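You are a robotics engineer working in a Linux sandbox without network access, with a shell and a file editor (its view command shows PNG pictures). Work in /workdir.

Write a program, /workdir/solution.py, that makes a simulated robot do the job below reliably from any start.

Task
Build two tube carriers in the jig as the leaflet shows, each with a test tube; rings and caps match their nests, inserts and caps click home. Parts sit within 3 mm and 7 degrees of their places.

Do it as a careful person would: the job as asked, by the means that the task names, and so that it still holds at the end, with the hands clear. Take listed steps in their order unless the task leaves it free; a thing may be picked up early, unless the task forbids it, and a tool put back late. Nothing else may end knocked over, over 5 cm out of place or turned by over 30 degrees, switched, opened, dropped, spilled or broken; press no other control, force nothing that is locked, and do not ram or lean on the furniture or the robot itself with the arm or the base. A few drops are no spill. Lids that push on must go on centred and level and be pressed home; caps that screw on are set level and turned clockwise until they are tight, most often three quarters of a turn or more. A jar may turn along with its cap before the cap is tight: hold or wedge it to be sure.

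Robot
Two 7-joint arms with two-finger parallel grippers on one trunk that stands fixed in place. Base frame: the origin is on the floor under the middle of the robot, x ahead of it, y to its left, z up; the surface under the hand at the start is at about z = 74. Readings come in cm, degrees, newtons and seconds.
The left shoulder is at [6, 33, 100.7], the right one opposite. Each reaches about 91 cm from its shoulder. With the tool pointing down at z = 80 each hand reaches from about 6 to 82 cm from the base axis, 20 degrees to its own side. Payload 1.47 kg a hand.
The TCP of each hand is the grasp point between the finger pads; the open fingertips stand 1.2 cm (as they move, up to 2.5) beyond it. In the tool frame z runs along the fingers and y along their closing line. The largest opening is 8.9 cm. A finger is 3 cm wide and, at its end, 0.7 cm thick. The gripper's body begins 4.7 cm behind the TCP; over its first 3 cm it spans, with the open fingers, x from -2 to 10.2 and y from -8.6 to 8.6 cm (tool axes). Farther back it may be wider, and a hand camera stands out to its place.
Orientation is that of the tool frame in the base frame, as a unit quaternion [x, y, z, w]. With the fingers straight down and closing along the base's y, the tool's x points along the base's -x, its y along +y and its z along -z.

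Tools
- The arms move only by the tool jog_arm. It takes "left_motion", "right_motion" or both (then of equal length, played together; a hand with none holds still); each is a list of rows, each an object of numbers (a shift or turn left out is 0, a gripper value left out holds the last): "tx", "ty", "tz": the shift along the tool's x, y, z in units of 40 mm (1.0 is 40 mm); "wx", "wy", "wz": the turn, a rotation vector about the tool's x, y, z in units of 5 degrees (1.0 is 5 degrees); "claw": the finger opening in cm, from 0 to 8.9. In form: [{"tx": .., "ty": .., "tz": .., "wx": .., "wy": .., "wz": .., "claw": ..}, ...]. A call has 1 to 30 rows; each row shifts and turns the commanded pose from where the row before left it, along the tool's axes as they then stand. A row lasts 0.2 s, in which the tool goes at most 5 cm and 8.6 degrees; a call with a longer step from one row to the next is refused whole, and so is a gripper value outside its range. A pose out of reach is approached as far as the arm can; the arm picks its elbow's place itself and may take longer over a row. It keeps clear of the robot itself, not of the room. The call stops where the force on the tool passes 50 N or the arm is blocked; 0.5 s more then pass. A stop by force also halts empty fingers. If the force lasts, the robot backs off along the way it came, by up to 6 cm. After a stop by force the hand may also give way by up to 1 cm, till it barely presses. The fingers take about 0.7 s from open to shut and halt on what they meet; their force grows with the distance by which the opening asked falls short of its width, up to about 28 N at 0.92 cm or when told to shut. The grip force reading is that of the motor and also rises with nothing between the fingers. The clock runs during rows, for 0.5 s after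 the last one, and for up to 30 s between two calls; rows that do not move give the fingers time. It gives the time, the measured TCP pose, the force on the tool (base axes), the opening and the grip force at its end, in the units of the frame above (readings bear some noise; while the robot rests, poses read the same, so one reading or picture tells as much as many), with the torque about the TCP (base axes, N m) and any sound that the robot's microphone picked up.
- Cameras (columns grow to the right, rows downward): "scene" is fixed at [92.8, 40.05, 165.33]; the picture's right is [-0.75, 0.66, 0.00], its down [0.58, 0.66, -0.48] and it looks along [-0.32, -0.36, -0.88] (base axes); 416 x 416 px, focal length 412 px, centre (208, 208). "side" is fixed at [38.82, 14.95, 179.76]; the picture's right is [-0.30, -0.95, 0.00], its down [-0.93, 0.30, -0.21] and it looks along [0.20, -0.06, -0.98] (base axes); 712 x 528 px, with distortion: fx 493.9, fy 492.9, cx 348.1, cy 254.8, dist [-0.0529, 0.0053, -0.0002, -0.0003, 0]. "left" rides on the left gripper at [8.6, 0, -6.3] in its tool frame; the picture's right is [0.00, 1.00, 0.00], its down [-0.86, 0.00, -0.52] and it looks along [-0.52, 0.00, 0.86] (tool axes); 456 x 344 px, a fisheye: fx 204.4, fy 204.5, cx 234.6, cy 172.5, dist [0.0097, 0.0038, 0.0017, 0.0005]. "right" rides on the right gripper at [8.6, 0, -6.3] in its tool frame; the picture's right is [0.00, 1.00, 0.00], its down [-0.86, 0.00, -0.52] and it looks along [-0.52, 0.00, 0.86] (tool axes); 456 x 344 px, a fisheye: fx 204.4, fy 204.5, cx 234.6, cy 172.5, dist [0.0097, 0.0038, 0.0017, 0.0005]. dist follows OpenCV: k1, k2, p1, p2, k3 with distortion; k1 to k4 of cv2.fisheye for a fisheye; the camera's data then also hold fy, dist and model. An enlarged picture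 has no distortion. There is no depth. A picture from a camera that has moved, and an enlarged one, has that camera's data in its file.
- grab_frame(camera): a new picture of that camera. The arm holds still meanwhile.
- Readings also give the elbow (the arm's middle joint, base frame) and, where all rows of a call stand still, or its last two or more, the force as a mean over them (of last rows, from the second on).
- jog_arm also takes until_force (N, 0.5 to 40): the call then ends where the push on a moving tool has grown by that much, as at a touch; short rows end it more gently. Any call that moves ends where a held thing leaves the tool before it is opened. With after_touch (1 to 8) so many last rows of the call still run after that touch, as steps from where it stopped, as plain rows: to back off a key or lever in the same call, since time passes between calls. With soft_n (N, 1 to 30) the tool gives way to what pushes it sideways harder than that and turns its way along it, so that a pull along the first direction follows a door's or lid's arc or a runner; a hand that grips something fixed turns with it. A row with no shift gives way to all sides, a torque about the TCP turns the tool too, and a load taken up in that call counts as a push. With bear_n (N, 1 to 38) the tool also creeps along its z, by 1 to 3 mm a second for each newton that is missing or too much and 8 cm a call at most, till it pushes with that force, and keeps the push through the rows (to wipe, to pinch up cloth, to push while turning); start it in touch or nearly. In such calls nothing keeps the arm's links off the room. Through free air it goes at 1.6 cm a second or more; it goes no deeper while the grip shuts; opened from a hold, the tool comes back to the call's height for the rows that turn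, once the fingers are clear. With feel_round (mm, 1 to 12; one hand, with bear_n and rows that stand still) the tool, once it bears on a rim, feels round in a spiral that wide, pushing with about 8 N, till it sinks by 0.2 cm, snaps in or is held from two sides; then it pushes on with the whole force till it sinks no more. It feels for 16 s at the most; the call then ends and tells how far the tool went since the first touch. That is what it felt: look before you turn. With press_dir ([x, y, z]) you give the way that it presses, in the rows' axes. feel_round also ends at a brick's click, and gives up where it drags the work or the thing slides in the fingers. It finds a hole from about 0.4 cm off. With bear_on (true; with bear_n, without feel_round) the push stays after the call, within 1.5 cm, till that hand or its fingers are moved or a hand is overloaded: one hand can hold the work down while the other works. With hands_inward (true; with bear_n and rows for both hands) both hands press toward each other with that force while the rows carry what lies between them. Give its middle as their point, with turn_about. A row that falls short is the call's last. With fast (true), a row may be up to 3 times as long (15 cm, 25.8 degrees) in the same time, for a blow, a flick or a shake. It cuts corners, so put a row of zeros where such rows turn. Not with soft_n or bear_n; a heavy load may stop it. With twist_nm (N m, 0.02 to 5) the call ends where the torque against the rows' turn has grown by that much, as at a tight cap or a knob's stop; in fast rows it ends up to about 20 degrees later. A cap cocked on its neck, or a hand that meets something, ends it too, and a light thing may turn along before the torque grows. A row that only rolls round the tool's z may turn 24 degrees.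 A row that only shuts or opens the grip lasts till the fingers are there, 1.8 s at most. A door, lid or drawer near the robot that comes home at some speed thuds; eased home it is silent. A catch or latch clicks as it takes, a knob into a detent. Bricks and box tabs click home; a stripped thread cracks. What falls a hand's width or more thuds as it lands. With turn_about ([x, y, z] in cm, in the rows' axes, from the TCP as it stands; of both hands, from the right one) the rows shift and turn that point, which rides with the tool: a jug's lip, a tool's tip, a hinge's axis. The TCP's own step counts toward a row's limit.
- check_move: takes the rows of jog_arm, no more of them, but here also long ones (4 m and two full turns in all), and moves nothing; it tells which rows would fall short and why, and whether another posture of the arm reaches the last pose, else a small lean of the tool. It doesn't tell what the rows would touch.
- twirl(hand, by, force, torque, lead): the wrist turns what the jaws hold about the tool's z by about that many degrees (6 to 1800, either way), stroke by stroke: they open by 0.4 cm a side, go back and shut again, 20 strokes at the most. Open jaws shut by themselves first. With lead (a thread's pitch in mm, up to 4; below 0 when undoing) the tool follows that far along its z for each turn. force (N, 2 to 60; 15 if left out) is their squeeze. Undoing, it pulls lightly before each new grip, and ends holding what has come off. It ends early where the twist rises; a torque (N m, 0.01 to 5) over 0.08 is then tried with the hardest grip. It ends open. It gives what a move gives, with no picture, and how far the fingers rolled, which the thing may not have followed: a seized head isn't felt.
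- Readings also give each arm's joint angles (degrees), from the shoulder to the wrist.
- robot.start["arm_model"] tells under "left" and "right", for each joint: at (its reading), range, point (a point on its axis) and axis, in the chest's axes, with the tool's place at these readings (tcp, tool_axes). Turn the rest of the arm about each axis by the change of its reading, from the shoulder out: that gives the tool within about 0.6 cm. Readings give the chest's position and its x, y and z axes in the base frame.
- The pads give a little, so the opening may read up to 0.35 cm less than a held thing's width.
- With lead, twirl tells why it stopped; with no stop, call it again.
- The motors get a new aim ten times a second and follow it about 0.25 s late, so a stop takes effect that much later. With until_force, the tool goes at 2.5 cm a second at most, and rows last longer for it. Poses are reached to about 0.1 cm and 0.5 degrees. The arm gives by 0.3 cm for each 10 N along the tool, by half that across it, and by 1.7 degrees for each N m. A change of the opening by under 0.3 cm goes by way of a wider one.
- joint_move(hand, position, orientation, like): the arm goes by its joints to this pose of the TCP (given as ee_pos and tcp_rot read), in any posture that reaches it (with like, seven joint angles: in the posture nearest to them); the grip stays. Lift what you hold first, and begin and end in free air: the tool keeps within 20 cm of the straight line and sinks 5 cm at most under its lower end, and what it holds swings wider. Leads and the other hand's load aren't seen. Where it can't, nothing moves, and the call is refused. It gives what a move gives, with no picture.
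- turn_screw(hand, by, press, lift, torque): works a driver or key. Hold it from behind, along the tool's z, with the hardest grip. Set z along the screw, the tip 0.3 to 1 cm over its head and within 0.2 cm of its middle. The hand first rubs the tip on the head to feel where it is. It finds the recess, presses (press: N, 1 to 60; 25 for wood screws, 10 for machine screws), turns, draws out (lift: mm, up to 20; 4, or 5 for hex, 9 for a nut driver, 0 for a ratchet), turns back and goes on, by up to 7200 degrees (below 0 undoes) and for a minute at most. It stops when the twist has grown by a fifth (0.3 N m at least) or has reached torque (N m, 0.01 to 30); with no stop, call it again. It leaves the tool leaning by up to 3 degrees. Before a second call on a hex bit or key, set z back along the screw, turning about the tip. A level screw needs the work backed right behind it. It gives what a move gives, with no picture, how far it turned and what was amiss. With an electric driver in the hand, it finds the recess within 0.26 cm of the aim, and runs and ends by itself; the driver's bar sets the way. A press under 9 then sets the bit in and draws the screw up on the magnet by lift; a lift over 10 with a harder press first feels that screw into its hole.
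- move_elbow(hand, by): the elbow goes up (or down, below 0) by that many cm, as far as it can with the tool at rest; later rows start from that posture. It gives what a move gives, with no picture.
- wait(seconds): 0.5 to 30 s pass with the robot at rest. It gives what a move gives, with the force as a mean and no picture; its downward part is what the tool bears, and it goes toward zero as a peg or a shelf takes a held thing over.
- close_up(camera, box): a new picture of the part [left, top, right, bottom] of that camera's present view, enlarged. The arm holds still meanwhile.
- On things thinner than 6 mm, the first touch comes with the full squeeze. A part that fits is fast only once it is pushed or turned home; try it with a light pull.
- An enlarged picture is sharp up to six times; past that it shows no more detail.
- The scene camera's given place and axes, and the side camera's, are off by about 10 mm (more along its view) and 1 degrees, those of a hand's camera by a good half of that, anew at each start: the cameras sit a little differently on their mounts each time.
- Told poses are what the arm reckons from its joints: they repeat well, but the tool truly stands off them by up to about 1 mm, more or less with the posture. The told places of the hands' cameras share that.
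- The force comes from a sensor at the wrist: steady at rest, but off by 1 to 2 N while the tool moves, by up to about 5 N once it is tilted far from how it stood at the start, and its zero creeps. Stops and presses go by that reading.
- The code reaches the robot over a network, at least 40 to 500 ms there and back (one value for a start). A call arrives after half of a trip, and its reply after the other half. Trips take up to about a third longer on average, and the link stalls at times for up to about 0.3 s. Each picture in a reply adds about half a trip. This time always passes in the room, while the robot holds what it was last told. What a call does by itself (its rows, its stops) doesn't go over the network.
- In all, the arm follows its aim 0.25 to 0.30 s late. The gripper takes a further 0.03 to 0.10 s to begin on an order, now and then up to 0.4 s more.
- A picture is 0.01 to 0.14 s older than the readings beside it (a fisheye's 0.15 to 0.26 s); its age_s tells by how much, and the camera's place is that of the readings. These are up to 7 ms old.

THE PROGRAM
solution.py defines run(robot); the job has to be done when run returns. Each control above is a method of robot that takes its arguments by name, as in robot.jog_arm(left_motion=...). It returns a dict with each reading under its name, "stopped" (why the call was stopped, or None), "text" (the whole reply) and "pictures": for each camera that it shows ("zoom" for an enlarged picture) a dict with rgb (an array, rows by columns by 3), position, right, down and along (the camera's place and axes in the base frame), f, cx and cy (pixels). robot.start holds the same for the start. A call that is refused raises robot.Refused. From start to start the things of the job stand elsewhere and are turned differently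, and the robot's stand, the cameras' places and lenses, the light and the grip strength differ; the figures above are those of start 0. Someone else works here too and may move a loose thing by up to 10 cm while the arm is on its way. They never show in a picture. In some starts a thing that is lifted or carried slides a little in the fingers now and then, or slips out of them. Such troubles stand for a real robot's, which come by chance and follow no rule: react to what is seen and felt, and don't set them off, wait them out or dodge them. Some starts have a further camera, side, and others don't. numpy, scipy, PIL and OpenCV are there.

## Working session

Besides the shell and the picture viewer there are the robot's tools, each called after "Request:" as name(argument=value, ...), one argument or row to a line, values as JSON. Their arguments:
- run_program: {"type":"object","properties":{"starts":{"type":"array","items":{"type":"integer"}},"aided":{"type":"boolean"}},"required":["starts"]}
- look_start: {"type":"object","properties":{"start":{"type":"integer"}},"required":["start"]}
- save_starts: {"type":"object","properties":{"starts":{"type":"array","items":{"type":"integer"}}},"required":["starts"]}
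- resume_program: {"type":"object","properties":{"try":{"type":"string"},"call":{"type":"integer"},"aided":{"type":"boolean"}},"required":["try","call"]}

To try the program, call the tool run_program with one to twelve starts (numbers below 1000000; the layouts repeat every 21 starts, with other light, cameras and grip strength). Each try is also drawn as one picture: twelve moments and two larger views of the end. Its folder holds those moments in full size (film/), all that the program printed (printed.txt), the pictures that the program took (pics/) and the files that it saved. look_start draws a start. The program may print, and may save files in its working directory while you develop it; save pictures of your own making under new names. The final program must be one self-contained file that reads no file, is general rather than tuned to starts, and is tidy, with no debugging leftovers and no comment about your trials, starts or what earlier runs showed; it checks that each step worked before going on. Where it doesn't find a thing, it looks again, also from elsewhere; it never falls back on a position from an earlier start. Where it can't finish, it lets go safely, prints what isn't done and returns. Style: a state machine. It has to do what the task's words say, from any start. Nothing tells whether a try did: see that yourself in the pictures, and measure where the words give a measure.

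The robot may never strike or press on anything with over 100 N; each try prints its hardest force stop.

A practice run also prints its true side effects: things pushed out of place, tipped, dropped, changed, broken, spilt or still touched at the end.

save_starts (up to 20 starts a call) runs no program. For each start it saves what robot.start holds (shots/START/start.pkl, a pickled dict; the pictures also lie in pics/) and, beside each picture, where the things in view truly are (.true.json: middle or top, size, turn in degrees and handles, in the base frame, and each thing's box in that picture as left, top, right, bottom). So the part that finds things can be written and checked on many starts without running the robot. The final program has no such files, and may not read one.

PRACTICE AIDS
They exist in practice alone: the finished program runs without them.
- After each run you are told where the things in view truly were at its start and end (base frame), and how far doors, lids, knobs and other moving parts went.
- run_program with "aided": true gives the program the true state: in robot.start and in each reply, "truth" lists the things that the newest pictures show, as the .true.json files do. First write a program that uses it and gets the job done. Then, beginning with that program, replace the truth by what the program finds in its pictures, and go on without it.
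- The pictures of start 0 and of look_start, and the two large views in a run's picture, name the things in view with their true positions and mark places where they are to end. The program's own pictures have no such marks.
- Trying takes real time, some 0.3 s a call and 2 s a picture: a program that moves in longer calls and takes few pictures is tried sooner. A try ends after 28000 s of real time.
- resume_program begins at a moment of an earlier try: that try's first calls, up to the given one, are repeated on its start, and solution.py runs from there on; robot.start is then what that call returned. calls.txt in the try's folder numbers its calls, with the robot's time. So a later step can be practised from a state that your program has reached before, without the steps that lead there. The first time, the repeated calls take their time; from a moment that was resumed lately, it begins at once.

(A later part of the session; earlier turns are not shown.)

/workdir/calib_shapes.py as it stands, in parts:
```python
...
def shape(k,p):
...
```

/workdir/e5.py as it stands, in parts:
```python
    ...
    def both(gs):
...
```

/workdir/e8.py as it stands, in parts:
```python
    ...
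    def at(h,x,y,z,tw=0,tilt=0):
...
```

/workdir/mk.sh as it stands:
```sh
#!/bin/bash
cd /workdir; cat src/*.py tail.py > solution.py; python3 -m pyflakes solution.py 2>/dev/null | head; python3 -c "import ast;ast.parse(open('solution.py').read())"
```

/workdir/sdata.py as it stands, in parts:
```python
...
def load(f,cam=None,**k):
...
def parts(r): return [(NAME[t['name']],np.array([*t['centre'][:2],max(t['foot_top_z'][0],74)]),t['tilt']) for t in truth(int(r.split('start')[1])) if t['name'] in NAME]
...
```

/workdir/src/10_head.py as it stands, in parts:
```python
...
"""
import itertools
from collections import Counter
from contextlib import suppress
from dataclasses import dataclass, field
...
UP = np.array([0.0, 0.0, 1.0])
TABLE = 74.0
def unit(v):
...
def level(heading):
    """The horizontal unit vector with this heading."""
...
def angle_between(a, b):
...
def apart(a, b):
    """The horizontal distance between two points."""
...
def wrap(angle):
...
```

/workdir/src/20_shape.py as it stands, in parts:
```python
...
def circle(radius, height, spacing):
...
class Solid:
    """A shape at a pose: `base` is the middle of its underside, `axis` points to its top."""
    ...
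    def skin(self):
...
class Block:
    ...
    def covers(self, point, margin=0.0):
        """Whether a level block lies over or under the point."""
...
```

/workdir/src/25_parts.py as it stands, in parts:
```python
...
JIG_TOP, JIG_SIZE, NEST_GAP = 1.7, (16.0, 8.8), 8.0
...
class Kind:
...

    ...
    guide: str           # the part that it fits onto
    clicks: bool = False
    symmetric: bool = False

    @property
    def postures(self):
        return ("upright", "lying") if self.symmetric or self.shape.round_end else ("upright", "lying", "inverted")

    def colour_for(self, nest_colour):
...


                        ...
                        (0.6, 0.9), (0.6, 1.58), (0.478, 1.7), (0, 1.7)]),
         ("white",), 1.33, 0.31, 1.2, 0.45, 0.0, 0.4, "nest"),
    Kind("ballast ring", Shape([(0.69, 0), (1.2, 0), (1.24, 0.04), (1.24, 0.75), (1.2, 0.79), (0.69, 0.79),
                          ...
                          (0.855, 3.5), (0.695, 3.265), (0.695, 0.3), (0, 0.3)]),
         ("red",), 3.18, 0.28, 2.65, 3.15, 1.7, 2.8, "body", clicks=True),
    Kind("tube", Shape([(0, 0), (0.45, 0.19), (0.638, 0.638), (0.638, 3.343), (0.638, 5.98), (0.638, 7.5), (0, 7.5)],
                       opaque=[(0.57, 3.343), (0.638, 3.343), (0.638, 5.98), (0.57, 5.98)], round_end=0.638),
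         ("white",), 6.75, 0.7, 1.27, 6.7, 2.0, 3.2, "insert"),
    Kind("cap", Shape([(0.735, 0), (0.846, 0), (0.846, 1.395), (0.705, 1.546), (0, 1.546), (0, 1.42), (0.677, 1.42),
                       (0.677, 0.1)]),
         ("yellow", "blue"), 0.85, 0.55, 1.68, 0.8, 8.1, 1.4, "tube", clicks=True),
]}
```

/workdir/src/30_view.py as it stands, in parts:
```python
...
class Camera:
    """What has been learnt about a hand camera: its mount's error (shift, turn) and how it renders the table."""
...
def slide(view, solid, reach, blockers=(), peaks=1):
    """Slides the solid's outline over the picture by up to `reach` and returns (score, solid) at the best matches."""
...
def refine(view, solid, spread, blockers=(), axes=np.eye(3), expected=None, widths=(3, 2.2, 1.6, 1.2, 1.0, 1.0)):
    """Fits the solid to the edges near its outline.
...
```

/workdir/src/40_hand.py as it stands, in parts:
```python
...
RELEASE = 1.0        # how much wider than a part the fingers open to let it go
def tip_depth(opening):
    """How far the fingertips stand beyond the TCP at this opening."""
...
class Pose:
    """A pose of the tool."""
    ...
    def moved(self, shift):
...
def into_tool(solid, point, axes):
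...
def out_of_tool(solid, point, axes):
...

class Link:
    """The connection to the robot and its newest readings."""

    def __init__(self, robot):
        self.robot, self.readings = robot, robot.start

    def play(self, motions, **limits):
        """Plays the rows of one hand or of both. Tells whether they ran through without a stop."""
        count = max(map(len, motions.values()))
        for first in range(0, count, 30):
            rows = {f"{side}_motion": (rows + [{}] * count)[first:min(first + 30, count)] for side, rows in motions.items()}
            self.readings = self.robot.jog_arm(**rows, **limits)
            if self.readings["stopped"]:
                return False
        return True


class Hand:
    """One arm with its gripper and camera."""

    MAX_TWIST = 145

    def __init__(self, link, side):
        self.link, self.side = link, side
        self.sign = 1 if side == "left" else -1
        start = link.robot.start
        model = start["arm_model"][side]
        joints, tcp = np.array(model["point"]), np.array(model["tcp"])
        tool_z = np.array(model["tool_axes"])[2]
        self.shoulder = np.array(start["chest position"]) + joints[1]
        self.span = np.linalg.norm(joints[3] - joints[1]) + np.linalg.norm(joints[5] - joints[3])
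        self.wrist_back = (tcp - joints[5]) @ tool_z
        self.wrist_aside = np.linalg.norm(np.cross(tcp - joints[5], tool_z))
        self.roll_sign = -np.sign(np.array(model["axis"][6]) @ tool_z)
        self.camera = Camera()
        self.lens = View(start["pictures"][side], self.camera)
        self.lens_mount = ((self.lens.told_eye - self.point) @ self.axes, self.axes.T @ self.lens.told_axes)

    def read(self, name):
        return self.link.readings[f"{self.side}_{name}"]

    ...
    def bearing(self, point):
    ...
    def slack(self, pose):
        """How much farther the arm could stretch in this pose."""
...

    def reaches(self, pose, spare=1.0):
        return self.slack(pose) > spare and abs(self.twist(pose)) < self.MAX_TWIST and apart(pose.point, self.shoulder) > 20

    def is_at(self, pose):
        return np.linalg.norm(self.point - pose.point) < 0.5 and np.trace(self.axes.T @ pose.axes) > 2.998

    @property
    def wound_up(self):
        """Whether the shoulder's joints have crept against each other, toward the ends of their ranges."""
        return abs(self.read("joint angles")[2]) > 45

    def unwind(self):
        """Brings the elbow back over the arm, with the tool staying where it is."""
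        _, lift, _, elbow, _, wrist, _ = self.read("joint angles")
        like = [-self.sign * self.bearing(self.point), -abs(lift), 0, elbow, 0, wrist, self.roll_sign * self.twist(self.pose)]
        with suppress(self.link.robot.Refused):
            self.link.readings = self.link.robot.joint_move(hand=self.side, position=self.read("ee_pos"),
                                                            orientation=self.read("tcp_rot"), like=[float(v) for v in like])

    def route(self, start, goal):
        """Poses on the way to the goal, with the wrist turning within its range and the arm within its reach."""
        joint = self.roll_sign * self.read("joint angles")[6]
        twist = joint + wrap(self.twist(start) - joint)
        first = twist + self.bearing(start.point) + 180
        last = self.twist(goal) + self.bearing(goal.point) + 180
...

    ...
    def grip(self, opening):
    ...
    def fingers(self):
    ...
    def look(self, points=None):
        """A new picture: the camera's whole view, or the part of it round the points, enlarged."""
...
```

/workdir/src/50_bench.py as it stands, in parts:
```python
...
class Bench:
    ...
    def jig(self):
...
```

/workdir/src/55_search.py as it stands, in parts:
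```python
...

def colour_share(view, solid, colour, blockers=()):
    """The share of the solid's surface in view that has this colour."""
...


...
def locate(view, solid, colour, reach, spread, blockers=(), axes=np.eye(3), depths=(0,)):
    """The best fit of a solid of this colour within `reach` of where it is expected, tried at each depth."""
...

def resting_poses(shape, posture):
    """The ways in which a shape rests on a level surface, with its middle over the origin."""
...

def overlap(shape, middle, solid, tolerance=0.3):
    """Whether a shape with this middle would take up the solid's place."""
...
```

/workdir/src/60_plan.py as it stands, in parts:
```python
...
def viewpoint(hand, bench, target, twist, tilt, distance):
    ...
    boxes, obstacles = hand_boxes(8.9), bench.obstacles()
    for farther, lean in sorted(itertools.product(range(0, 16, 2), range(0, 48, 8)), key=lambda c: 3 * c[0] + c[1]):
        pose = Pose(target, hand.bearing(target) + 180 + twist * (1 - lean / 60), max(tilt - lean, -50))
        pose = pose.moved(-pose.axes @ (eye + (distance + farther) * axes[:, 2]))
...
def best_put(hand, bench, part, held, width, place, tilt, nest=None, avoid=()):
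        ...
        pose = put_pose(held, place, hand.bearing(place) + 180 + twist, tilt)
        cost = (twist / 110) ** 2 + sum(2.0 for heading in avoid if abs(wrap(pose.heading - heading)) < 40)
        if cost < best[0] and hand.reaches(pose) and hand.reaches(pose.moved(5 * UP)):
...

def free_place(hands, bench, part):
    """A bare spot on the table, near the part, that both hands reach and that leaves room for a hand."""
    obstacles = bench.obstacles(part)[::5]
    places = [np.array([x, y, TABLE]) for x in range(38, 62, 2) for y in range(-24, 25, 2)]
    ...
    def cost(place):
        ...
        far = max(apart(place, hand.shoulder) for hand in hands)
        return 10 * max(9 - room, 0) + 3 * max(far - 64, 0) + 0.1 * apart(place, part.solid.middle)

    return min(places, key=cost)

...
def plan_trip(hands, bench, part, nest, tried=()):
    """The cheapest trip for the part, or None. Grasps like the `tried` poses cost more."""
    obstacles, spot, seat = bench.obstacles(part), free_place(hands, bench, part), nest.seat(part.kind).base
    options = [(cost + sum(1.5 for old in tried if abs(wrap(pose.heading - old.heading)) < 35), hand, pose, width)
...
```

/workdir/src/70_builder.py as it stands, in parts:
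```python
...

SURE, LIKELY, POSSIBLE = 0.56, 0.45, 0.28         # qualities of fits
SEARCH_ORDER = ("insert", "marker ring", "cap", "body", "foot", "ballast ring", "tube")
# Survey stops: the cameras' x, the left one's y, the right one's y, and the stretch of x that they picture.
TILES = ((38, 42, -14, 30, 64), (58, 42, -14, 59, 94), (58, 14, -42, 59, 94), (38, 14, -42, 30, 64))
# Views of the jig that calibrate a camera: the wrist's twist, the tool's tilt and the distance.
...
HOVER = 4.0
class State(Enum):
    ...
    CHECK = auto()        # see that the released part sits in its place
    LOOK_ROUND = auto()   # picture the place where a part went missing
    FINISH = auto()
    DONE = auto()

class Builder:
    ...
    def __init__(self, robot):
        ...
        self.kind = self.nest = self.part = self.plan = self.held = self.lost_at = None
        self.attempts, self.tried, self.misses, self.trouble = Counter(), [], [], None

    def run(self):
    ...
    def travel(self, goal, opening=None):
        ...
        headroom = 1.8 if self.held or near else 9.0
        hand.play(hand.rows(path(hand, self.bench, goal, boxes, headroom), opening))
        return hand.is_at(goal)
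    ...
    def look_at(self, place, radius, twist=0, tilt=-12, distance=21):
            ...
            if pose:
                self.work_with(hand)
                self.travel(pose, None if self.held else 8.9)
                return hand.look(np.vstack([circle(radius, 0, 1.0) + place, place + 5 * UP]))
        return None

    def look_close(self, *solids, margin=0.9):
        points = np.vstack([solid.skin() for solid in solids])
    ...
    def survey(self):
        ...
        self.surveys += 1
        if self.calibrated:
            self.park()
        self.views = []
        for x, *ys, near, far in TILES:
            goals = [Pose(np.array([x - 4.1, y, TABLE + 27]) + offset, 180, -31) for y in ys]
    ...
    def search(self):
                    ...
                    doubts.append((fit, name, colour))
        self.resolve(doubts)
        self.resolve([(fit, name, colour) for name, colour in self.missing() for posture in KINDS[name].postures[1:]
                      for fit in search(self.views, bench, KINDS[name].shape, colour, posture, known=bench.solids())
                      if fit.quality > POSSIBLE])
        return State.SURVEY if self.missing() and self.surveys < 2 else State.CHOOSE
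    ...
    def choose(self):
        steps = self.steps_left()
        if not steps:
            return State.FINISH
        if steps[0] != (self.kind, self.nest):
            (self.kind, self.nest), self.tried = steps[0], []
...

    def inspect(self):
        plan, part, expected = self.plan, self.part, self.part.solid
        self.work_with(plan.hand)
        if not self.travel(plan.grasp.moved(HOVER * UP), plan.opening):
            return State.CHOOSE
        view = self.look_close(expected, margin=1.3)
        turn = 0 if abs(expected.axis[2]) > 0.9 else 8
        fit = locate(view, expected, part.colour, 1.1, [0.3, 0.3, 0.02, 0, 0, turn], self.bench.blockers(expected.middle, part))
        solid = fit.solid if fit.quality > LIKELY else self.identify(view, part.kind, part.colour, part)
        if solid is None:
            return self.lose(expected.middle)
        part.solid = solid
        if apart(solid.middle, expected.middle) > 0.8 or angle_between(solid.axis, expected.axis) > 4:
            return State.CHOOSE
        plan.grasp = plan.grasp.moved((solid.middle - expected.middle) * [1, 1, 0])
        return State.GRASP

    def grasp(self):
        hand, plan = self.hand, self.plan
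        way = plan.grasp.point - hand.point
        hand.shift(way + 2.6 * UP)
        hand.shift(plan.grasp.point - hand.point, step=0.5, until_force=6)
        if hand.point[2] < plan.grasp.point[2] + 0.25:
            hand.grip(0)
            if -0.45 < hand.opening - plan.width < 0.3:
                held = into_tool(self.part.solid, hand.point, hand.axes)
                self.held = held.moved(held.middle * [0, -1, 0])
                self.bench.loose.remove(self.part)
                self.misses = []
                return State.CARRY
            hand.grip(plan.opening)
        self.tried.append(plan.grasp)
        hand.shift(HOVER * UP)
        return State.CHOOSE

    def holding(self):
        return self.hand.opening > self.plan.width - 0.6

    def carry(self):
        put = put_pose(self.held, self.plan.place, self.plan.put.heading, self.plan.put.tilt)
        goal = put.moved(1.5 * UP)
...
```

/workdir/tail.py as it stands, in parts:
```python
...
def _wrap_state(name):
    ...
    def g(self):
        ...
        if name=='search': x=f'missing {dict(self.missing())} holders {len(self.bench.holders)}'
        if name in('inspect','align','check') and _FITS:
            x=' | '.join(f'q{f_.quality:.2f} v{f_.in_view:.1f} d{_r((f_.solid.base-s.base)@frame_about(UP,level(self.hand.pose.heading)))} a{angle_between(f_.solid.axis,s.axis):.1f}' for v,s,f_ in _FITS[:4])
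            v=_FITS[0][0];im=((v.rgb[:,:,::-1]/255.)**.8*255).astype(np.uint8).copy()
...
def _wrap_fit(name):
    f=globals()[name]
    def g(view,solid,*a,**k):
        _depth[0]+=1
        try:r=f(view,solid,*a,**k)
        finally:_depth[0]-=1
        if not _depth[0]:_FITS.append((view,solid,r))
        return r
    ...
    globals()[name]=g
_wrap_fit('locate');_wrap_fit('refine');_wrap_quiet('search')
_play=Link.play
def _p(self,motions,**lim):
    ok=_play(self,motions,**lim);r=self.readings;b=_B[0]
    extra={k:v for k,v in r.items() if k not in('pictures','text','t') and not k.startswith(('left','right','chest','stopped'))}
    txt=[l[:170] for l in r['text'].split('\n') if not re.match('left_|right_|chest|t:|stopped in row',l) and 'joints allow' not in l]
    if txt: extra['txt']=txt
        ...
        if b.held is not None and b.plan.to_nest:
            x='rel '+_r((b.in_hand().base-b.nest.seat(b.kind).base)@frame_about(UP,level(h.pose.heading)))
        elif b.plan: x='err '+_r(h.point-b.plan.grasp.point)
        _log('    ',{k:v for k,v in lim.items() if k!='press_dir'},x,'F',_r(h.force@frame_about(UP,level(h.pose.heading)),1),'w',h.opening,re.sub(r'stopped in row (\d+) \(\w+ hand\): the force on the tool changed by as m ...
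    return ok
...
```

```bash
cd /workdir && python3 - <<'E'
def sub(f,a,b,n=1):
    s=open(f).read(); assert a in s,(f,a); open(f,'w').write(s.replace(a,b,n))
def cut(f,a,b,new=''):
    s=open(f).read(); i=s.index(a); j=s.index(b,i) if b else len(s); open(f,'w').write(s[:i]+new+s[j:])
H='src/40_hand.py'
cut(H,'class Link:','class Hand:','''class Link:
    """The connection to the robot, its newest readings and the sounds that it has heard."""

    def __init__(self, robot):
        self.robot, self.readings, self.sounds = robot, robot.start, []

    def note(self, readings):
        self.readings = readings
        self.sounds += re.findall(r"\\w+", str(readings.get("heard") or ""))

    def play(self, motions, **limits):
        """Plays the rows of one hand or of both. Tells whether they ran through without a stop."""
        count = max(map(len, motions.values()))
        for first in range(0, count, 30):
            rows = {f"{side}_motion": (rows + [{}] * count)[first:min(first + 30, count)] for side, rows in motions.items()}
            self.note(self.robot.jog_arm(**rows, **limits))
            if self.readings["stopped"]:
                return False
        return True


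class Arm:
    """The kinematics of an arm."""

    def __init__(self, model, chest):
        self.zero, self.hinges = np.array(model["at"]), unit(model["axis"])
        self.pivots, self.tcp = np.array(model["point"]) + chest, np.array(model["tcp"]) + chest
        self.tool = np.array(model["tool_axes"]).T

    def forward(self, joints):
        """The TCP, the tool's axes, and the joints' pivots and axes at these angles."""
        turn, shift, pivots, hinges = np.eye(3), np.zeros(3), [], []
        steps = Rotation.from_rotvec(self.hinges * np.radians(joints - self.zero)[:, None]).as_matrix()
        for pivot, hinge, step in zip(self.pivots, self.hinges, steps):
            pivots.append(turn @ pivot + shift)
            hinges.append(turn @ hinge)
            turn, shift = turn @ step, shift + turn @ (pivot - step @ pivot)
        return turn @ self.tcp + shift, turn @ self.tool, np.array(pivots), np.array(hinges)

    def follow(self, joints, poses, free=np.ones(7)):
        """The joint angles at each pose when the free joints move as little as they can, as the robot has them do."""
        joints, course = np.array(joints, float), []
        for pose in poses:
            for _ in range(8):
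                point, axes, pivots, hinges = self.forward(joints)
                error = np.concatenate([pose.point - point, 30 * Rotation.from_matrix(pose.axes @ axes.T).as_rotvec()])
                if np.linalg.norm(error) < 0.05:
                    break
                rates = np.vstack([np.cross(hinges, point - pivots).T, 30 * hinges.T]) * free
                step = rates.T @ np.linalg.solve(rates @ rates.T + 0.5 * np.eye(6), error)
                joints = joints + np.degrees(step) * min(1.0, 3 / np.linalg.norm(error))
            course.append(joints)
        return np.array(course)


''')
cut(H,'        model = start["arm_model"][side]','        self.camera = Camera()','''        self.arm = arm = Arm(start["arm_model"][side], np.array(start["chest position"]))
        self.shoulder, elbow, wrist = arm.pivots[1::2]
        self.span = np.linalg.norm(elbow - self.shoulder) + np.linalg.norm(wrist - elbow)
        self.wrist_back = (arm.tcp - wrist) @ arm.tool[:, 2]
        self.wrist_aside = np.linalg.norm(np.cross(arm.tcp - wrist, arm.tool[:, 2]))
        self.roll_sign = -np.sign(arm.hinges[6] @ arm.tool[:, 2])
''')
cut(H,'    def reaches(','    def route(','''    def reaches(self, pose, spare=1.0):
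        outward = (pose.point - self.wrist_back * pose.axes[:, 2] - self.shoulder) @ level(self.bearing(pose.point))
        return self.slack(pose) > spare and abs(self.twist(pose)) < self.MAX_TWIST and outward > 18

    def is_at(self, pose):
        return np.linalg.norm(self.point - pose.point) < 0.5 and np.trace(self.axes.T @ pose.axes) > 2.998

    def strain(self, joints, poses):
        """How near to their ends the joints that roll come on the way through the poses: their largest angle."""
        way = [pose for start, goal in zip(poses, poses[1:]) for pose in self.route(start, goal)[::-2][::-1]]
        return (abs(self.arm.follow(joints, way))[:, ::2] - [0, 0, 0, 20]).max()

    def posture(self, pose, roll):
        """The joint angles for the pose with the upper arm rolled by this much."""
        guess = [-self.sign * self.bearing(pose.point) - roll, 0, roll, 110, 0, 60, self.roll_sign * self.twist(pose)]
        return self.arm.follow(guess, [pose] * 10, free=np.arange(7) != 2)[-1]

    def take_posture(self, pose, joints):
        with suppress(self.link.robot.Refused):
            self.link.note(self.link.robot.joint_move(hand=self.side, position=pose.point.tolist(), like=joints.tolist(),
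                                                      orientation=Rotation.from_matrix(pose.axes).as_quat().tolist()))

''')
sub(H,'''        joint = self.roll_sign * self.read("joint angles")[6]
        twist = joint + wrap(self.twist(start) - joint)
''','''        twist, joint = self.twist(start), self.roll_sign * self.joints[6]
        if abs(twist) > self.MAX_TWIST + 2:
            twist = joint + wrap(twist - joint)
''')
sub(H,'''    @property
    def force(self):
        return np.array(self.read("contact_force"), float)
''','''    @property
    def joints(self):
        return np.array(self.read("joint angles"), float)
''')
sub(H,'''        self.camera = Camera()
''','''        spot = np.array([44.0, 46.0 * self.sign, TABLE + 26])
        self.rest = Pose(spot, self.bearing(spot) + 180, 0)
        self.camera = Camera()
''')
sub('src/10_head.py','import itertools\n','import itertools\nimport re\n')
P='src/25_parts.py'
sub(P,'3.18, 0.28, 2.65, 3.15, 1.7, 2.8,','3.18, 0.28, 2.65, 3.15, 1.74, 2.75,')
sub(P,'6.75, 0.7, 1.27, 6.7, 2.0, 3.2,','6.75, 0.7, 1.27, 6.7, 2.05, 3.2,')
sub(P,'0.85, 0.55, 1.68, 0.8, 8.1, 1.4,','0.85, 0.55, 1.68, 0.8, 8.45, 1.1,')
L='src/60_plan.py'
sub(L,'''    for farther, lean in sorted(itertools.product(range(0, 16, 2), range(0, 48, 8)), key=lambda c: 3 * c[0] + c[1]):
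        pose = Pose(target, hand.bearing(target) + 180 + twist * (1 - lean / 60), max(tilt - lean, -50))''','''    for farther, lean in sorted(itertools.product(range(0, 16, 2), range(-24, 48, 8)), key=lambda c: 3 * c[0] + abs(c[1])):
        pose = Pose(target, hand.bearing(target) + 180 + twist * (1 - abs(lean) / 60), np.clip(tilt - lean, -50, 0))''')
S='src/55_search.py'
sub(S,'''def resting_poses(''','''def locate_held(view, hand, expected, colour):
    """The fit of a part between the fingers, where it may have slid or swung."""
    widths, pads = (5, 3.5, 2.5, 1.6, 1.2, 1.0), hand.point + (tip_depth(hand.opening) - 0.4) * hand.axes[:, 2]
    best = refine(view, expected, [0.07, 0.04, 0.06, 0.5, 2, 0.5], axes=hand.axes, widths=widths)
    best.quality += 0.08
    if best.quality > 0.72 and np.linalg.norm(best.solid.middle - expected.middle) < 0.2:
        return best
    for swing, sag in itertools.product(range(-40, 41, 10), (0, 0.5, 1.0)):
        turn = Rotation.from_rotvec(np.radians(swing) * hand.axes[:, 1])
        swung = Solid(expected.shape, pads + turn.apply(expected.base - pads) - sag * UP, turn.apply(expected.axis))
        for _, guess in slide(view, swung, 1.5):
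            guess = guess.moved(-hand.axes[:, 1] * ((guess.middle - swung.middle) @ hand.axes[:, 1]))
            fit = refine(view, guess, [0.3, 0.06, 0.4, 0.5, 8, 0.5], axes=hand.axes, widths=widths)
            fit.quality *= min(1.0, colour_share(view, fit.solid, colour) / 0.7, fit.in_view / 0.4)
            best = max(best, fit, key=lambda f: f.quality)
    return best


def resting_poses(''')

B='src/70_builder.py'
sub(B,'''    LOOK_ROUND = auto()   # picture the place where a part went missing
''','''    LOOK_ROUND = auto()   # picture the place where a part went missing
    REVIEW = auto()       # see where the jig is and that all that was put in is still there
''')
sub(B,'''        self.attempts, self.tried, self.misses, self.trouble = Counter(), [], [], None
''','''        self.aim, self.attempts, self.tried, self.misses = None, Counter(), [], []
        self.reviewed, self.in_doubt, self.trouble = False, False, None
''')
cut(B,'        hand.play(hand.rows(path(','    def look_close(','''        hand.play(hand.rows(path(hand, self.bench, goal, boxes, headroom), opening) + [{}])
        return hand.is_at(goal)

    def park(self):
        hand = self.hand
        if not hand.is_at(hand.rest) and not self.travel(hand.rest):
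            hand.shift(max(TABLE + 20 - hand.point[2], 0) * UP)
            hand.take_posture(hand.rest, hand.posture(hand.rest, 0))

    def work_with(self, hand, *goals):
        """Makes this the working hand, with the other one out of its way and its own joints ready for the goals."""
        self.hand = self.hands[hand is self.hands[0]]
        self.park()
        self.hand = hand
        goals = [goal.moved(3 * UP) for goal in goals]
        if hand.strain(hand.joints, [hand.pose, *goals]) > 95:
            self.park()
            postures = [hand.posture(hand.rest, roll) for roll in (0, -15, 15, -30, 30, -45, 45)]
            hand.take_posture(hand.rest, min(postures, key=lambda joints: max(hand.strain(joints, [hand.rest, *goals]), 70)))

    def look_at(self, place, radius, twist=0, tilt=-12, distance=21):
        """A picture round the place from above, or None if no hand gets there."""
        for hand in sorted(self.hands, key=lambda h: apart(h.shoulder, place) - 8 * (h is self.hand)):
            pose = viewpoint(hand, self.bench, place, twist, tilt, distance)
            if pose:
                self.work_with(hand, pose)
                self.travel(pose, 8.9)
                return hand.look(np.vstack([circle(radius, 0, 1.0) + place, place + 5 * UP]))
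        return None

''')
sub(B,'''        if self.calibrated:
            self.park()
        self.views = []
''','''        for self.hand in self.hands if self.views else []:
            self.park()
            self.hand.take_posture(self.hand.rest, self.hand.posture(self.hand.rest, 0))
        self.views = []
''')
sub(B,'''            self.work_with(hand)
            sightings = []
            for twist, tilt, distance in CALIBRATION_VIEWS:
                pose = viewpoint(hand, self.bench, self.bench.jig.origin + JIG_TOP * UP, twist, tilt, distance)
                if pose and self.travel(pose):
''','''            poses = [viewpoint(hand, self.bench, self.bench.jig.origin + JIG_TOP * UP, *view) for view in CALIBRATION_VIEWS]
            poses, sightings, misfit = [pose for pose in poses if pose], [], np.inf
            self.work_with(hand, *poses)
            for pose in poses:
                if self.travel(pose):
''')
sub(B,'''        self.resolve(doubts)
''','''        self.resolve(doubts)
        if self.missing() and self.surveys == 1:
            return State.SURVEY
''')
sub(B,'''        if not steps:
            return State.FINISH
''','''        if self.in_doubt or not (steps or self.reviewed):
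            return State.REVIEW
        if not steps:
            return State.FINISH
''')
cut(B,'    def inspect(self):',None,'''    def inspect(self):
        plan, part, expected = self.plan, self.part, self.part.solid
        self.work_with(plan.hand, plan.grasp, plan.put)
        if not self.travel(plan.grasp.moved(HOVER * UP), plan.opening):
            self.tried.append(plan.grasp)
            return State.CHOOSE
        view = self.look_close(expected, margin=1.3)
        turn = 0 if abs(expected.axis[2]) > 0.9 else 8
        fit = locate(view, expected, part.colour, 1.1, [0.3, 0.3, 0.02, 0, 0, turn], self.bench.blockers(expected.middle, part))
        solid = fit.solid if fit.quality > LIKELY else self.identify(view, part.kind, part.colour, part)
        if solid is None:
            return self.lose(expected.middle)
        part.solid = solid
        if apart(solid.middle, expected.middle) > 0.8 or angle_between(solid.axis, expected.axis) > 4:
            return State.CHOOSE
        plan.grasp = plan.grasp.moved((solid.middle - expected.middle) * [1, 1, 0])
        return State.GRASP

    def grasp(self):
        hand, plan = self.hand, self.plan
        hand.shift(plan.grasp.point - hand.point + 2.6 * UP)
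        hand.shift(plan.grasp.point - hand.point, step=0.5, until_force=6)
        if hand.point[2] < plan.grasp.point[2] + 0.25:
            hand.grip(0)
            if -0.45 < hand.opening - plan.width < 0.3:
                held = into_tool(self.part.solid, hand.point, hand.axes)
                axis = unit(held.axis * [1, 0, 1])
                self.held = Solid(held.shape, held.middle * [1, 0, 1] - axis * held.shape.height / 2, axis)
                self.bench.loose.remove(self.part)
                self.misses = []
                return State.CARRY
            hand.grip(plan.opening)
        self.tried.append(plan.grasp)
        hand.shift(HOVER * UP)
        return State.CHOOSE

    def in_hand(self):
        return out_of_tool(self.held, self.hand.point, self.hand.axes)

    def holding(self):
        return self.hand.opening > self.plan.width - 0.6

    def dropped(self):
        """The part has left the fingers. Over its nest it may have fallen into its place."""
        place, self.held = self.in_hand().middle, None
        self.hand.grip(self.plan.width + RELEASE)
        self.hand.shift(2 * UP)
        return State.CHECK if apart(place, self.nest.solid.base) < 2 else self.lose(place)

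    def carry(self):
        put = put_pose(self.held, self.plan.place, self.plan.put.heading, self.plan.put.tilt)
        goal = put.moved(1.5 * UP)
        if self.plan.to_nest:
            goal = hover_pose(self.hand, self.bench, self.held, put, self.nest.guide(self.kind).solid, self.kind.entry + 1.2)
        for _ in range(3):
            arrived = self.travel(goal)
            if not self.holding():
                return self.dropped()
            if arrived:
                return State.ALIGN if self.plan.to_nest else State.SET_DOWN
            self.work_with(self.hand, goal)
        return self.give_up(f"the way with the {self.part} is blocked")

    def redirect(self, to_nest):
        """Plans anew where to put the held part: in its nest, if that is asked and can be done, or else on the table."""
        hand, plan, tilt = self.hand, self.plan, upright_tilt(self.kind, self.held)
        options = [(self.nest.seat(self.kind).base, tilt, self.nest)] if to_nest else []
        spot = free_place(self.hands, self.bench, self.in_hand())
        for place, tilt, nest in options + [(spot, tilt, None), (spot, hand.pose.tilt, None), (spot, 0, None)]:
            _, put = best_put(hand, self.bench, self.part, self.held, plan.width, place, tilt, nest, self.misses)
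            if put:
                plan.place, plan.put, plan.to_nest = place, put, nest is not None
                return State.CARRY
        return self.give_up(f"there is no room to put the {self.part} down")

    def lower_and_let_go(self):
        """Puts the held part on the surface under it and gives its pose there."""
        floor = self.bench.floor(self.in_hand().middle)
        self.hand.shift((floor - self.in_hand().skin()[:, 2].min() - 0.6) * UP, step=0.2, until_force=3)
        solid = self.in_hand()
        self.let_go()
        return solid.moved((floor - solid.skin()[:, 2].min()) * UP)

    def set_down(self):
        self.part.solid = self.lower_and_let_go()
        self.bench.loose.append(self.part)
        return State.CHOOSE

    def let_go(self):
        self.hand.grip(self.plan.width + RELEASE)
        self.held = None
        self.hand.shift(HOVER * UP)

    # ------------------------------------------------------------ putting it in

    def align(self):
        hand, kind, guide = self.hand, self.kind, self.nest.guide(self.kind)
        view = self.look_close(self.in_hand(), guide.solid)
        held = locate_held(view, hand, self.in_hand(), self.part.colour)
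        if held.quality < LIKELY or len(self.misses) >= 3:
            return self.redirect(to_nest=False)
        self.held = into_tool(held.solid, hand.point, hand.axes)
        if abs(upright_tilt(kind, self.held) - hand.pose.tilt) > 3:
            self.misses.append(None)
            return self.redirect(to_nest=True)
        blockers = [held.solid] + self.bench.blockers(guide.solid.middle, guide)
        lean = 2.0 if kind.guide == "tube" else 0.2
        target = locate(view, guide.solid, guide.colour, 0.7, [0.2, 0.2, 0.02, lean, lean, 0], blockers)
        if target.quality < LIKELY:
            self.in_doubt = True
            return self.redirect(to_nest=False)
        self.aim = target.solid.at(self.nest.seat(kind).base[2] + kind.entry - target.solid.base[2])
        return State.SEAT

    def underside(self):
        solid = self.in_hand()
        return solid.middle - solid.axis * np.sign(solid.axis[2]) * solid.shape.height / 2

    def gap(self):
        """How far the held part is above its seat."""
        return self.underside()[2] - self.nest.seat(self.kind).base[2]

    def sink(self, force):
        self.hand.shift(-max(self.gap() + 0.03 * force + 0.4, 0.3) * UP, step=0.2, until_force=force)

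    def clicked(self):
        return [sound for sound in self.link.sounds if sound in ("snap", "click", "pop")][-1:] not in ([], ["pop"])

    def seat(self):
        hand, kind, way = self.hand, self.kind, self.aim - self.underside()
        hand.shift(way * [1, 1, 0], (way[2] + 0.4) * UP)
        hand.shift((self.aim - self.underside()) * [1, 1, 0] - 0.1 * UP)
        self.link.sounds.clear()
        if self.holding():
            self.sink(7)
        if self.holding() and self.gap() > kind.play and not self.clicked():
            hand.play([{}] * 3, bear_n=10, feel_round=3, press_dir=(-UP @ hand.axes).tolist())
            self.sink(7)
        for force in (11, 15):
            if self.holding() and kind.clicks and self.gap() < 0.6 and not self.clicked():
                self.sink(force)
        if not self.holding():
            return self.dropped()
        if self.clicked() if kind.clicks else self.gap() < kind.play + 0.1:
            self.let_go()
            return State.CHECK
        self.misses.append(hand.pose.heading)
        hand.shift((kind.entry + 1.0 - self.gap()) * UP, step=0.5)
        return self.redirect(to_nest=True) if self.holding() else self.dropped()

    def check(self):
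        seat = self.nest.seat(self.kind)
        view = self.look_close(seat)
        fit = locate(view, seat, self.part.colour, 0.6, [0.2, 0.2, 0.3, 2, 2, 0], self.bench.blockers(seat.middle))
        if fit.quality < LIKELY:
            self.in_doubt = True
            return self.lose(seat.middle)
        if is_seated(fit.solid, seat) and (self.clicked() or not self.kind.clicks):
            self.part.solid, self.nest.parts[self.kind.name], self.reviewed = seat, self.part, False
        else:
            self.part.solid = fit.solid
            self.bench.loose.append(self.part)
        return State.CHOOSE

    def review(self):
        self.in_doubt, self.reviewed = False, True
        return State.CHOOSE

    def finish(self):
        if self.held and self.holding():
            if self.bench.jig.covers(self.in_hand().middle, 3):
                spot = free_place(self.hands, self.bench, self.in_hand())
                self.travel(put_pose(self.held, spot + 1.5 * UP, self.hand.pose.heading, self.hand.pose.tilt))
            self.lower_and_let_go()
        for self.hand in self.hands:
            self.park()
        return State.DONE

    def report(self):
        left = [f"{kind.name} in the {nest.colour} nest" for kind, nest in self.steps_left()]
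        if self.trouble:
            print(f"Stopped, since {self.trouble}. Not done: {', '.join(left) or 'the whole job'}.")
        else:
            print("Both carriers are built.")


def run(robot):
    builder = Builder(robot)
    builder.run()
    builder.report()
''')
sub(P,'''    clicks: bool = False
''','''    play: float = 0.25   # how far above the seat it may seem to stop when it is home
    clicks: bool = False
''')
sub(P,'0.0, 0.4, "nest")','0.0, 0.4, "nest", play=0.12)')
sub(S,'''def overlap(''','''def is_seated(solid, seat):
    off = solid.middle - seat.middle
    return np.hypot(*off[:2]) < 0.55 and abs(off[2]) < 0.3 and angle_between(solid.axis, seat.axis) < 3.5


def overlap(''')
sub(L,'''def free_place(hands, bench, part):
    """A bare spot on the table, near the part, that both hands reach and that leaves room for a hand."""
    obstacles = bench.obstacles(part)[::5]''','''def free_place(hands, bench, near, *but):
    """A bare spot on the table, near the solid, that both hands reach and that leaves room for a hand."""
    obstacles = bench.obstacles(*but)[::5]''')
sub(L,'apart(place, part.solid.middle)\n\n    return min(places','apart(place, near.middle)\n\n    return min(places')
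sub(L,'free_place(hands, bench, part), nest.seat','free_place(hands, bench, part.solid, part), nest.seat')
sub(L,'for heading in avoid if abs(','for heading in avoid if heading is not None and abs(')
T='tail.py'
sub(T,"""_wrap_fit('locate');""","""_wrap_fit('locate');_wrap_fit('locate_held');""")
sub(T,"""    def g(view,solid,*a,**k):
        _depth[0]+=1
        try:r=f(view,solid,*a,**k)
        finally:_depth[0]-=1
        if not _depth[0]:_FITS.append((view,solid,r))""","""    def g(view,solid,*a,**k):
        _depth[0]+=1
        try:r=f(view,solid,*a,**k)
        finally:_depth[0]-=1
        if not _depth[0]:_FITS.append((view,a[0] if name=='locate_held' else solid,r))""")
sub(T,"'chest','stopped'))}","'chest','stopped','stops so'))}")
sub(T,"'left_|right_|chest|t:|stopped in row'","'left_|right_|chest|t:|stopped in row|stops so|heard'")
sub(T,"h.force@","np.array(h.read('contact_force'))@")
sub(T,"(b.in_hand().base-b.nest","(b.underside()-b.nest")
s=open(T).read();s+='''
_tp=Hand.take_posture
def _t(self,pose,j):
    j0=self.joints;_tp(self,pose,j);_log('     posture',self.side,_r(j0,0),_r(j,0),_r(self.joints,0))
Hand.take_posture=_t
''';open(T,'w').write(s)
E
./mk.sh; cat > t.py <<'E'
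from dev import *
S=pickle.load(open('shots/13/start.pkl','rb'))
class R: start=S
l=Link(R)
for side in('left','right'):
    h=Hand(l,side);t=time.time();print(h.span,h.wrist_back,h.wrist_aside,h.roll_sign,[h.posture(h.rest,r).round().tolist() for r in(-45,0,45)],time.time()-t)
    t=time.time();g=Pose(np.array([70,10*h.sign,80.]),200,-40);print([round(h.strain(h.posture(h.rest,r),[h.rest,g])) for r in(-45,-15,0,15,45)],h.strain(h.joints,[h.pose,g]),time.time()-t)
E
python3 t.py
```

```text
64.8909953611601 24.681997000000013 7.599074377093239 1.0 [[32.0, -21.0, -45.0, 126.0, -16.0, 70.0, 13.0], [-19.0, -14.0, 0.0, 126.0, -0.0, 68.0, -0.0], [-70.0, -21.0, 45.0, 126.0, 16.0, 70.0, -13.0]] 0.01703166961669922
[57, 78, 83, 85, 130] 111.57040522578816 0.12816381454467773
64.88453118178094 24.683482999999992 7.599127608755164 -1.0 [[32.0, -21.0, -45.0, 126.0, -16.0, 70.0, 13.0], [-19.0, -14.0, 0.0, 126.0, 0.0, 68.0, -0.0], [-70.0, -21.0, 45.0, 126.0, 16.0, 70.0, -13.0]] 0.014904260635375977
[47, 19, 32, 55, 94] 199.34608871409884 0.1284162998199463
```

```bash
cd /workdir && cat > ed.py <<'E'
def sub(f,a,b,n=1):
    s=open(f).read(); assert a in s,(f,a); open(f,'w').write(s.replace(a,b,n))
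def cut(f,a,b,new=''):
    s=open(f).read(); i=s.index(a); j=s.index(b,i) if b else len(s); open(f,'w').write(s[:i]+new+s[j:])
HEAD,SH,P,V,H,BE,S,L,B=['src/'+x+'.py' for x in '10_head 20_shape 25_parts 30_view 40_hand 50_bench 55_search 60_plan 70_builder'.split()];T='tail.py'
E
python3 - <<'E'
from ed import *
cut(B,'    def review(self):','    def finish(','''    def review(self):
        bench, self.in_doubt, self.reviewed = self.bench, False, True
        views = [view for twist in (-45, 45) if (view := self.look_at(bench.jig.origin + 4 * UP, 8, twist, -4, 23))]
        if not all(sighted(views, bench, nest) for nest in bench.nests):
            views = [view for twist in (0, 70) if (view := self.look_at(bench.jig.origin, 18, twist, -28, 33))]
            nests = find_nests(views, bench)
            if not nests:
                return self.give_up("the jig was not found")
            for nest, found in zip(bench.nests, nests):
                nest.shift(found.solid.base - nest.solid.base)
        for nest in bench.nests:
            for part in reversed(list(nest.parts.values())):
                if not sighted(views, bench, part):
                    del nest.parts[part.kind.name]
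                elif part.kind.name != "marker ring":
                    break
        self.views, self.surveys = views, 0
        return State.SEARCH if self.missing() else State.CHOOSE

''')
sub(S,'''def is_seated(''','''def sighted(views, bench, thing):
    """Whether one of the views shows the part or the nest about where it is believed to be."""
    blockers = bench.blockers(thing.solid.middle, thing)
    return any(locate(view, thing.solid, thing.colour, 0.7, [0.3, 0.3, 0.1, 2, 2, 0], blockers).quality > LIKELY for view in views)


def is_seated(''')
sub(B,'''SURE, LIKELY, POSSIBLE = 0.56, 0.45, 0.28         # qualities of fits
''','')
sub(S,'''def colour_share(''','''SURE, LIKELY, POSSIBLE = 0.56, 0.45, 0.28         # qualities of fits


def colour_share(''')
sub(B,'''        if is_seated(fit.solid, seat) and (self.clicked() or not self.kind.clicks):''','''        if self.clicked() if self.kind.clicks else is_seated(fit.solid, seat):''')
sub(B,'''                self.misses = []
''','''                self.misses, self.rounds = [], 0
                self.link.sounds.clear()
''')
sub(B,'''        self.link.sounds.clear()
        if self.holding():
            self.sink(7)''','''        if self.holding():
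            self.sink(7)''')
sub(B,'''        if held.quality < LIKELY or len(self.misses) >= 3:''','''        self.rounds += 1
        if held.quality < LIKELY or self.rounds > 4:''')
sub(B,'''            self.misses.append(None)
''','')
sub(B,'''        self.aim, self.attempts, self.tried, self.misses = None, Counter(), [], []''','''        self.aim, self.attempts, self.tried, self.misses, self.rounds = None, Counter(), [], [], 0''')
sub(L,'heading is not None and ','')
sub(T,"if name in('inspect','align','check') and _FITS:","if name in('inspect','align','check','review') and _FITS:")
sub(T,"for v,s,f_ in _FITS[:4])","for v,s,f_ in _FITS[:8])")
E
./mk.sh
cat > lg.py <<'E'
import sys,re
# compact anomaly view of a run log
for d in sys.argv[1:]:
    print('==',d);L=open(d+'/log.txt').read().replace('np.float64','').split('\n');blk=[];odd=False
    def flush():
        global blk,odd
        if odd:
            for l in blk: print(re.sub(r' cpu\d j3 \S+| ax \[-?0.0,-?0.0,1.0\]| nest True|stopped in row \d+ \(\w+ hand\): ','',l)[:W])
        blk=[];odd=False
    W=210;OK=('SURVEY>CALIBRATE','CALIBRATE>SEARCH','SEARCH>CHOOSE','CHOOSE>INSPECT','INSPECT>GRASP','GRASP>CARRY','CARRY>ALIGN','ALIGN>SEAT','SEAT>CHECK','CHECK>CHOOSE','CHOOSE>REVIEW','REVIEW>CHOOSE','CHOOSE>FINISH','FINISH>DONE');fr=po=0
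    for l in L:
        if l.startswith('CHOOSE>'): flush()
        if l[:1].isupper() and not l.startswith(OK): odd=True
        if re.search('txt|pop|thud|limit|blocked|left the',l) and 'feel_round' not in l: odd=True
        fr+='feel_round' in l;po+='posture' in l
        if l.startswith(('GRASP>CARRY','CARRY>ALIGN','SEAT>CHECK','   search','     posture')) or (' err [' in l and not re.search('txt|heard|TOUCH|stopped',l)): continue
        blk.append(l)
    flush();print('feel',fr,'postures',po,'|',[l[:60] for l in L if l][-1])
E
```

```text
(no output)
```

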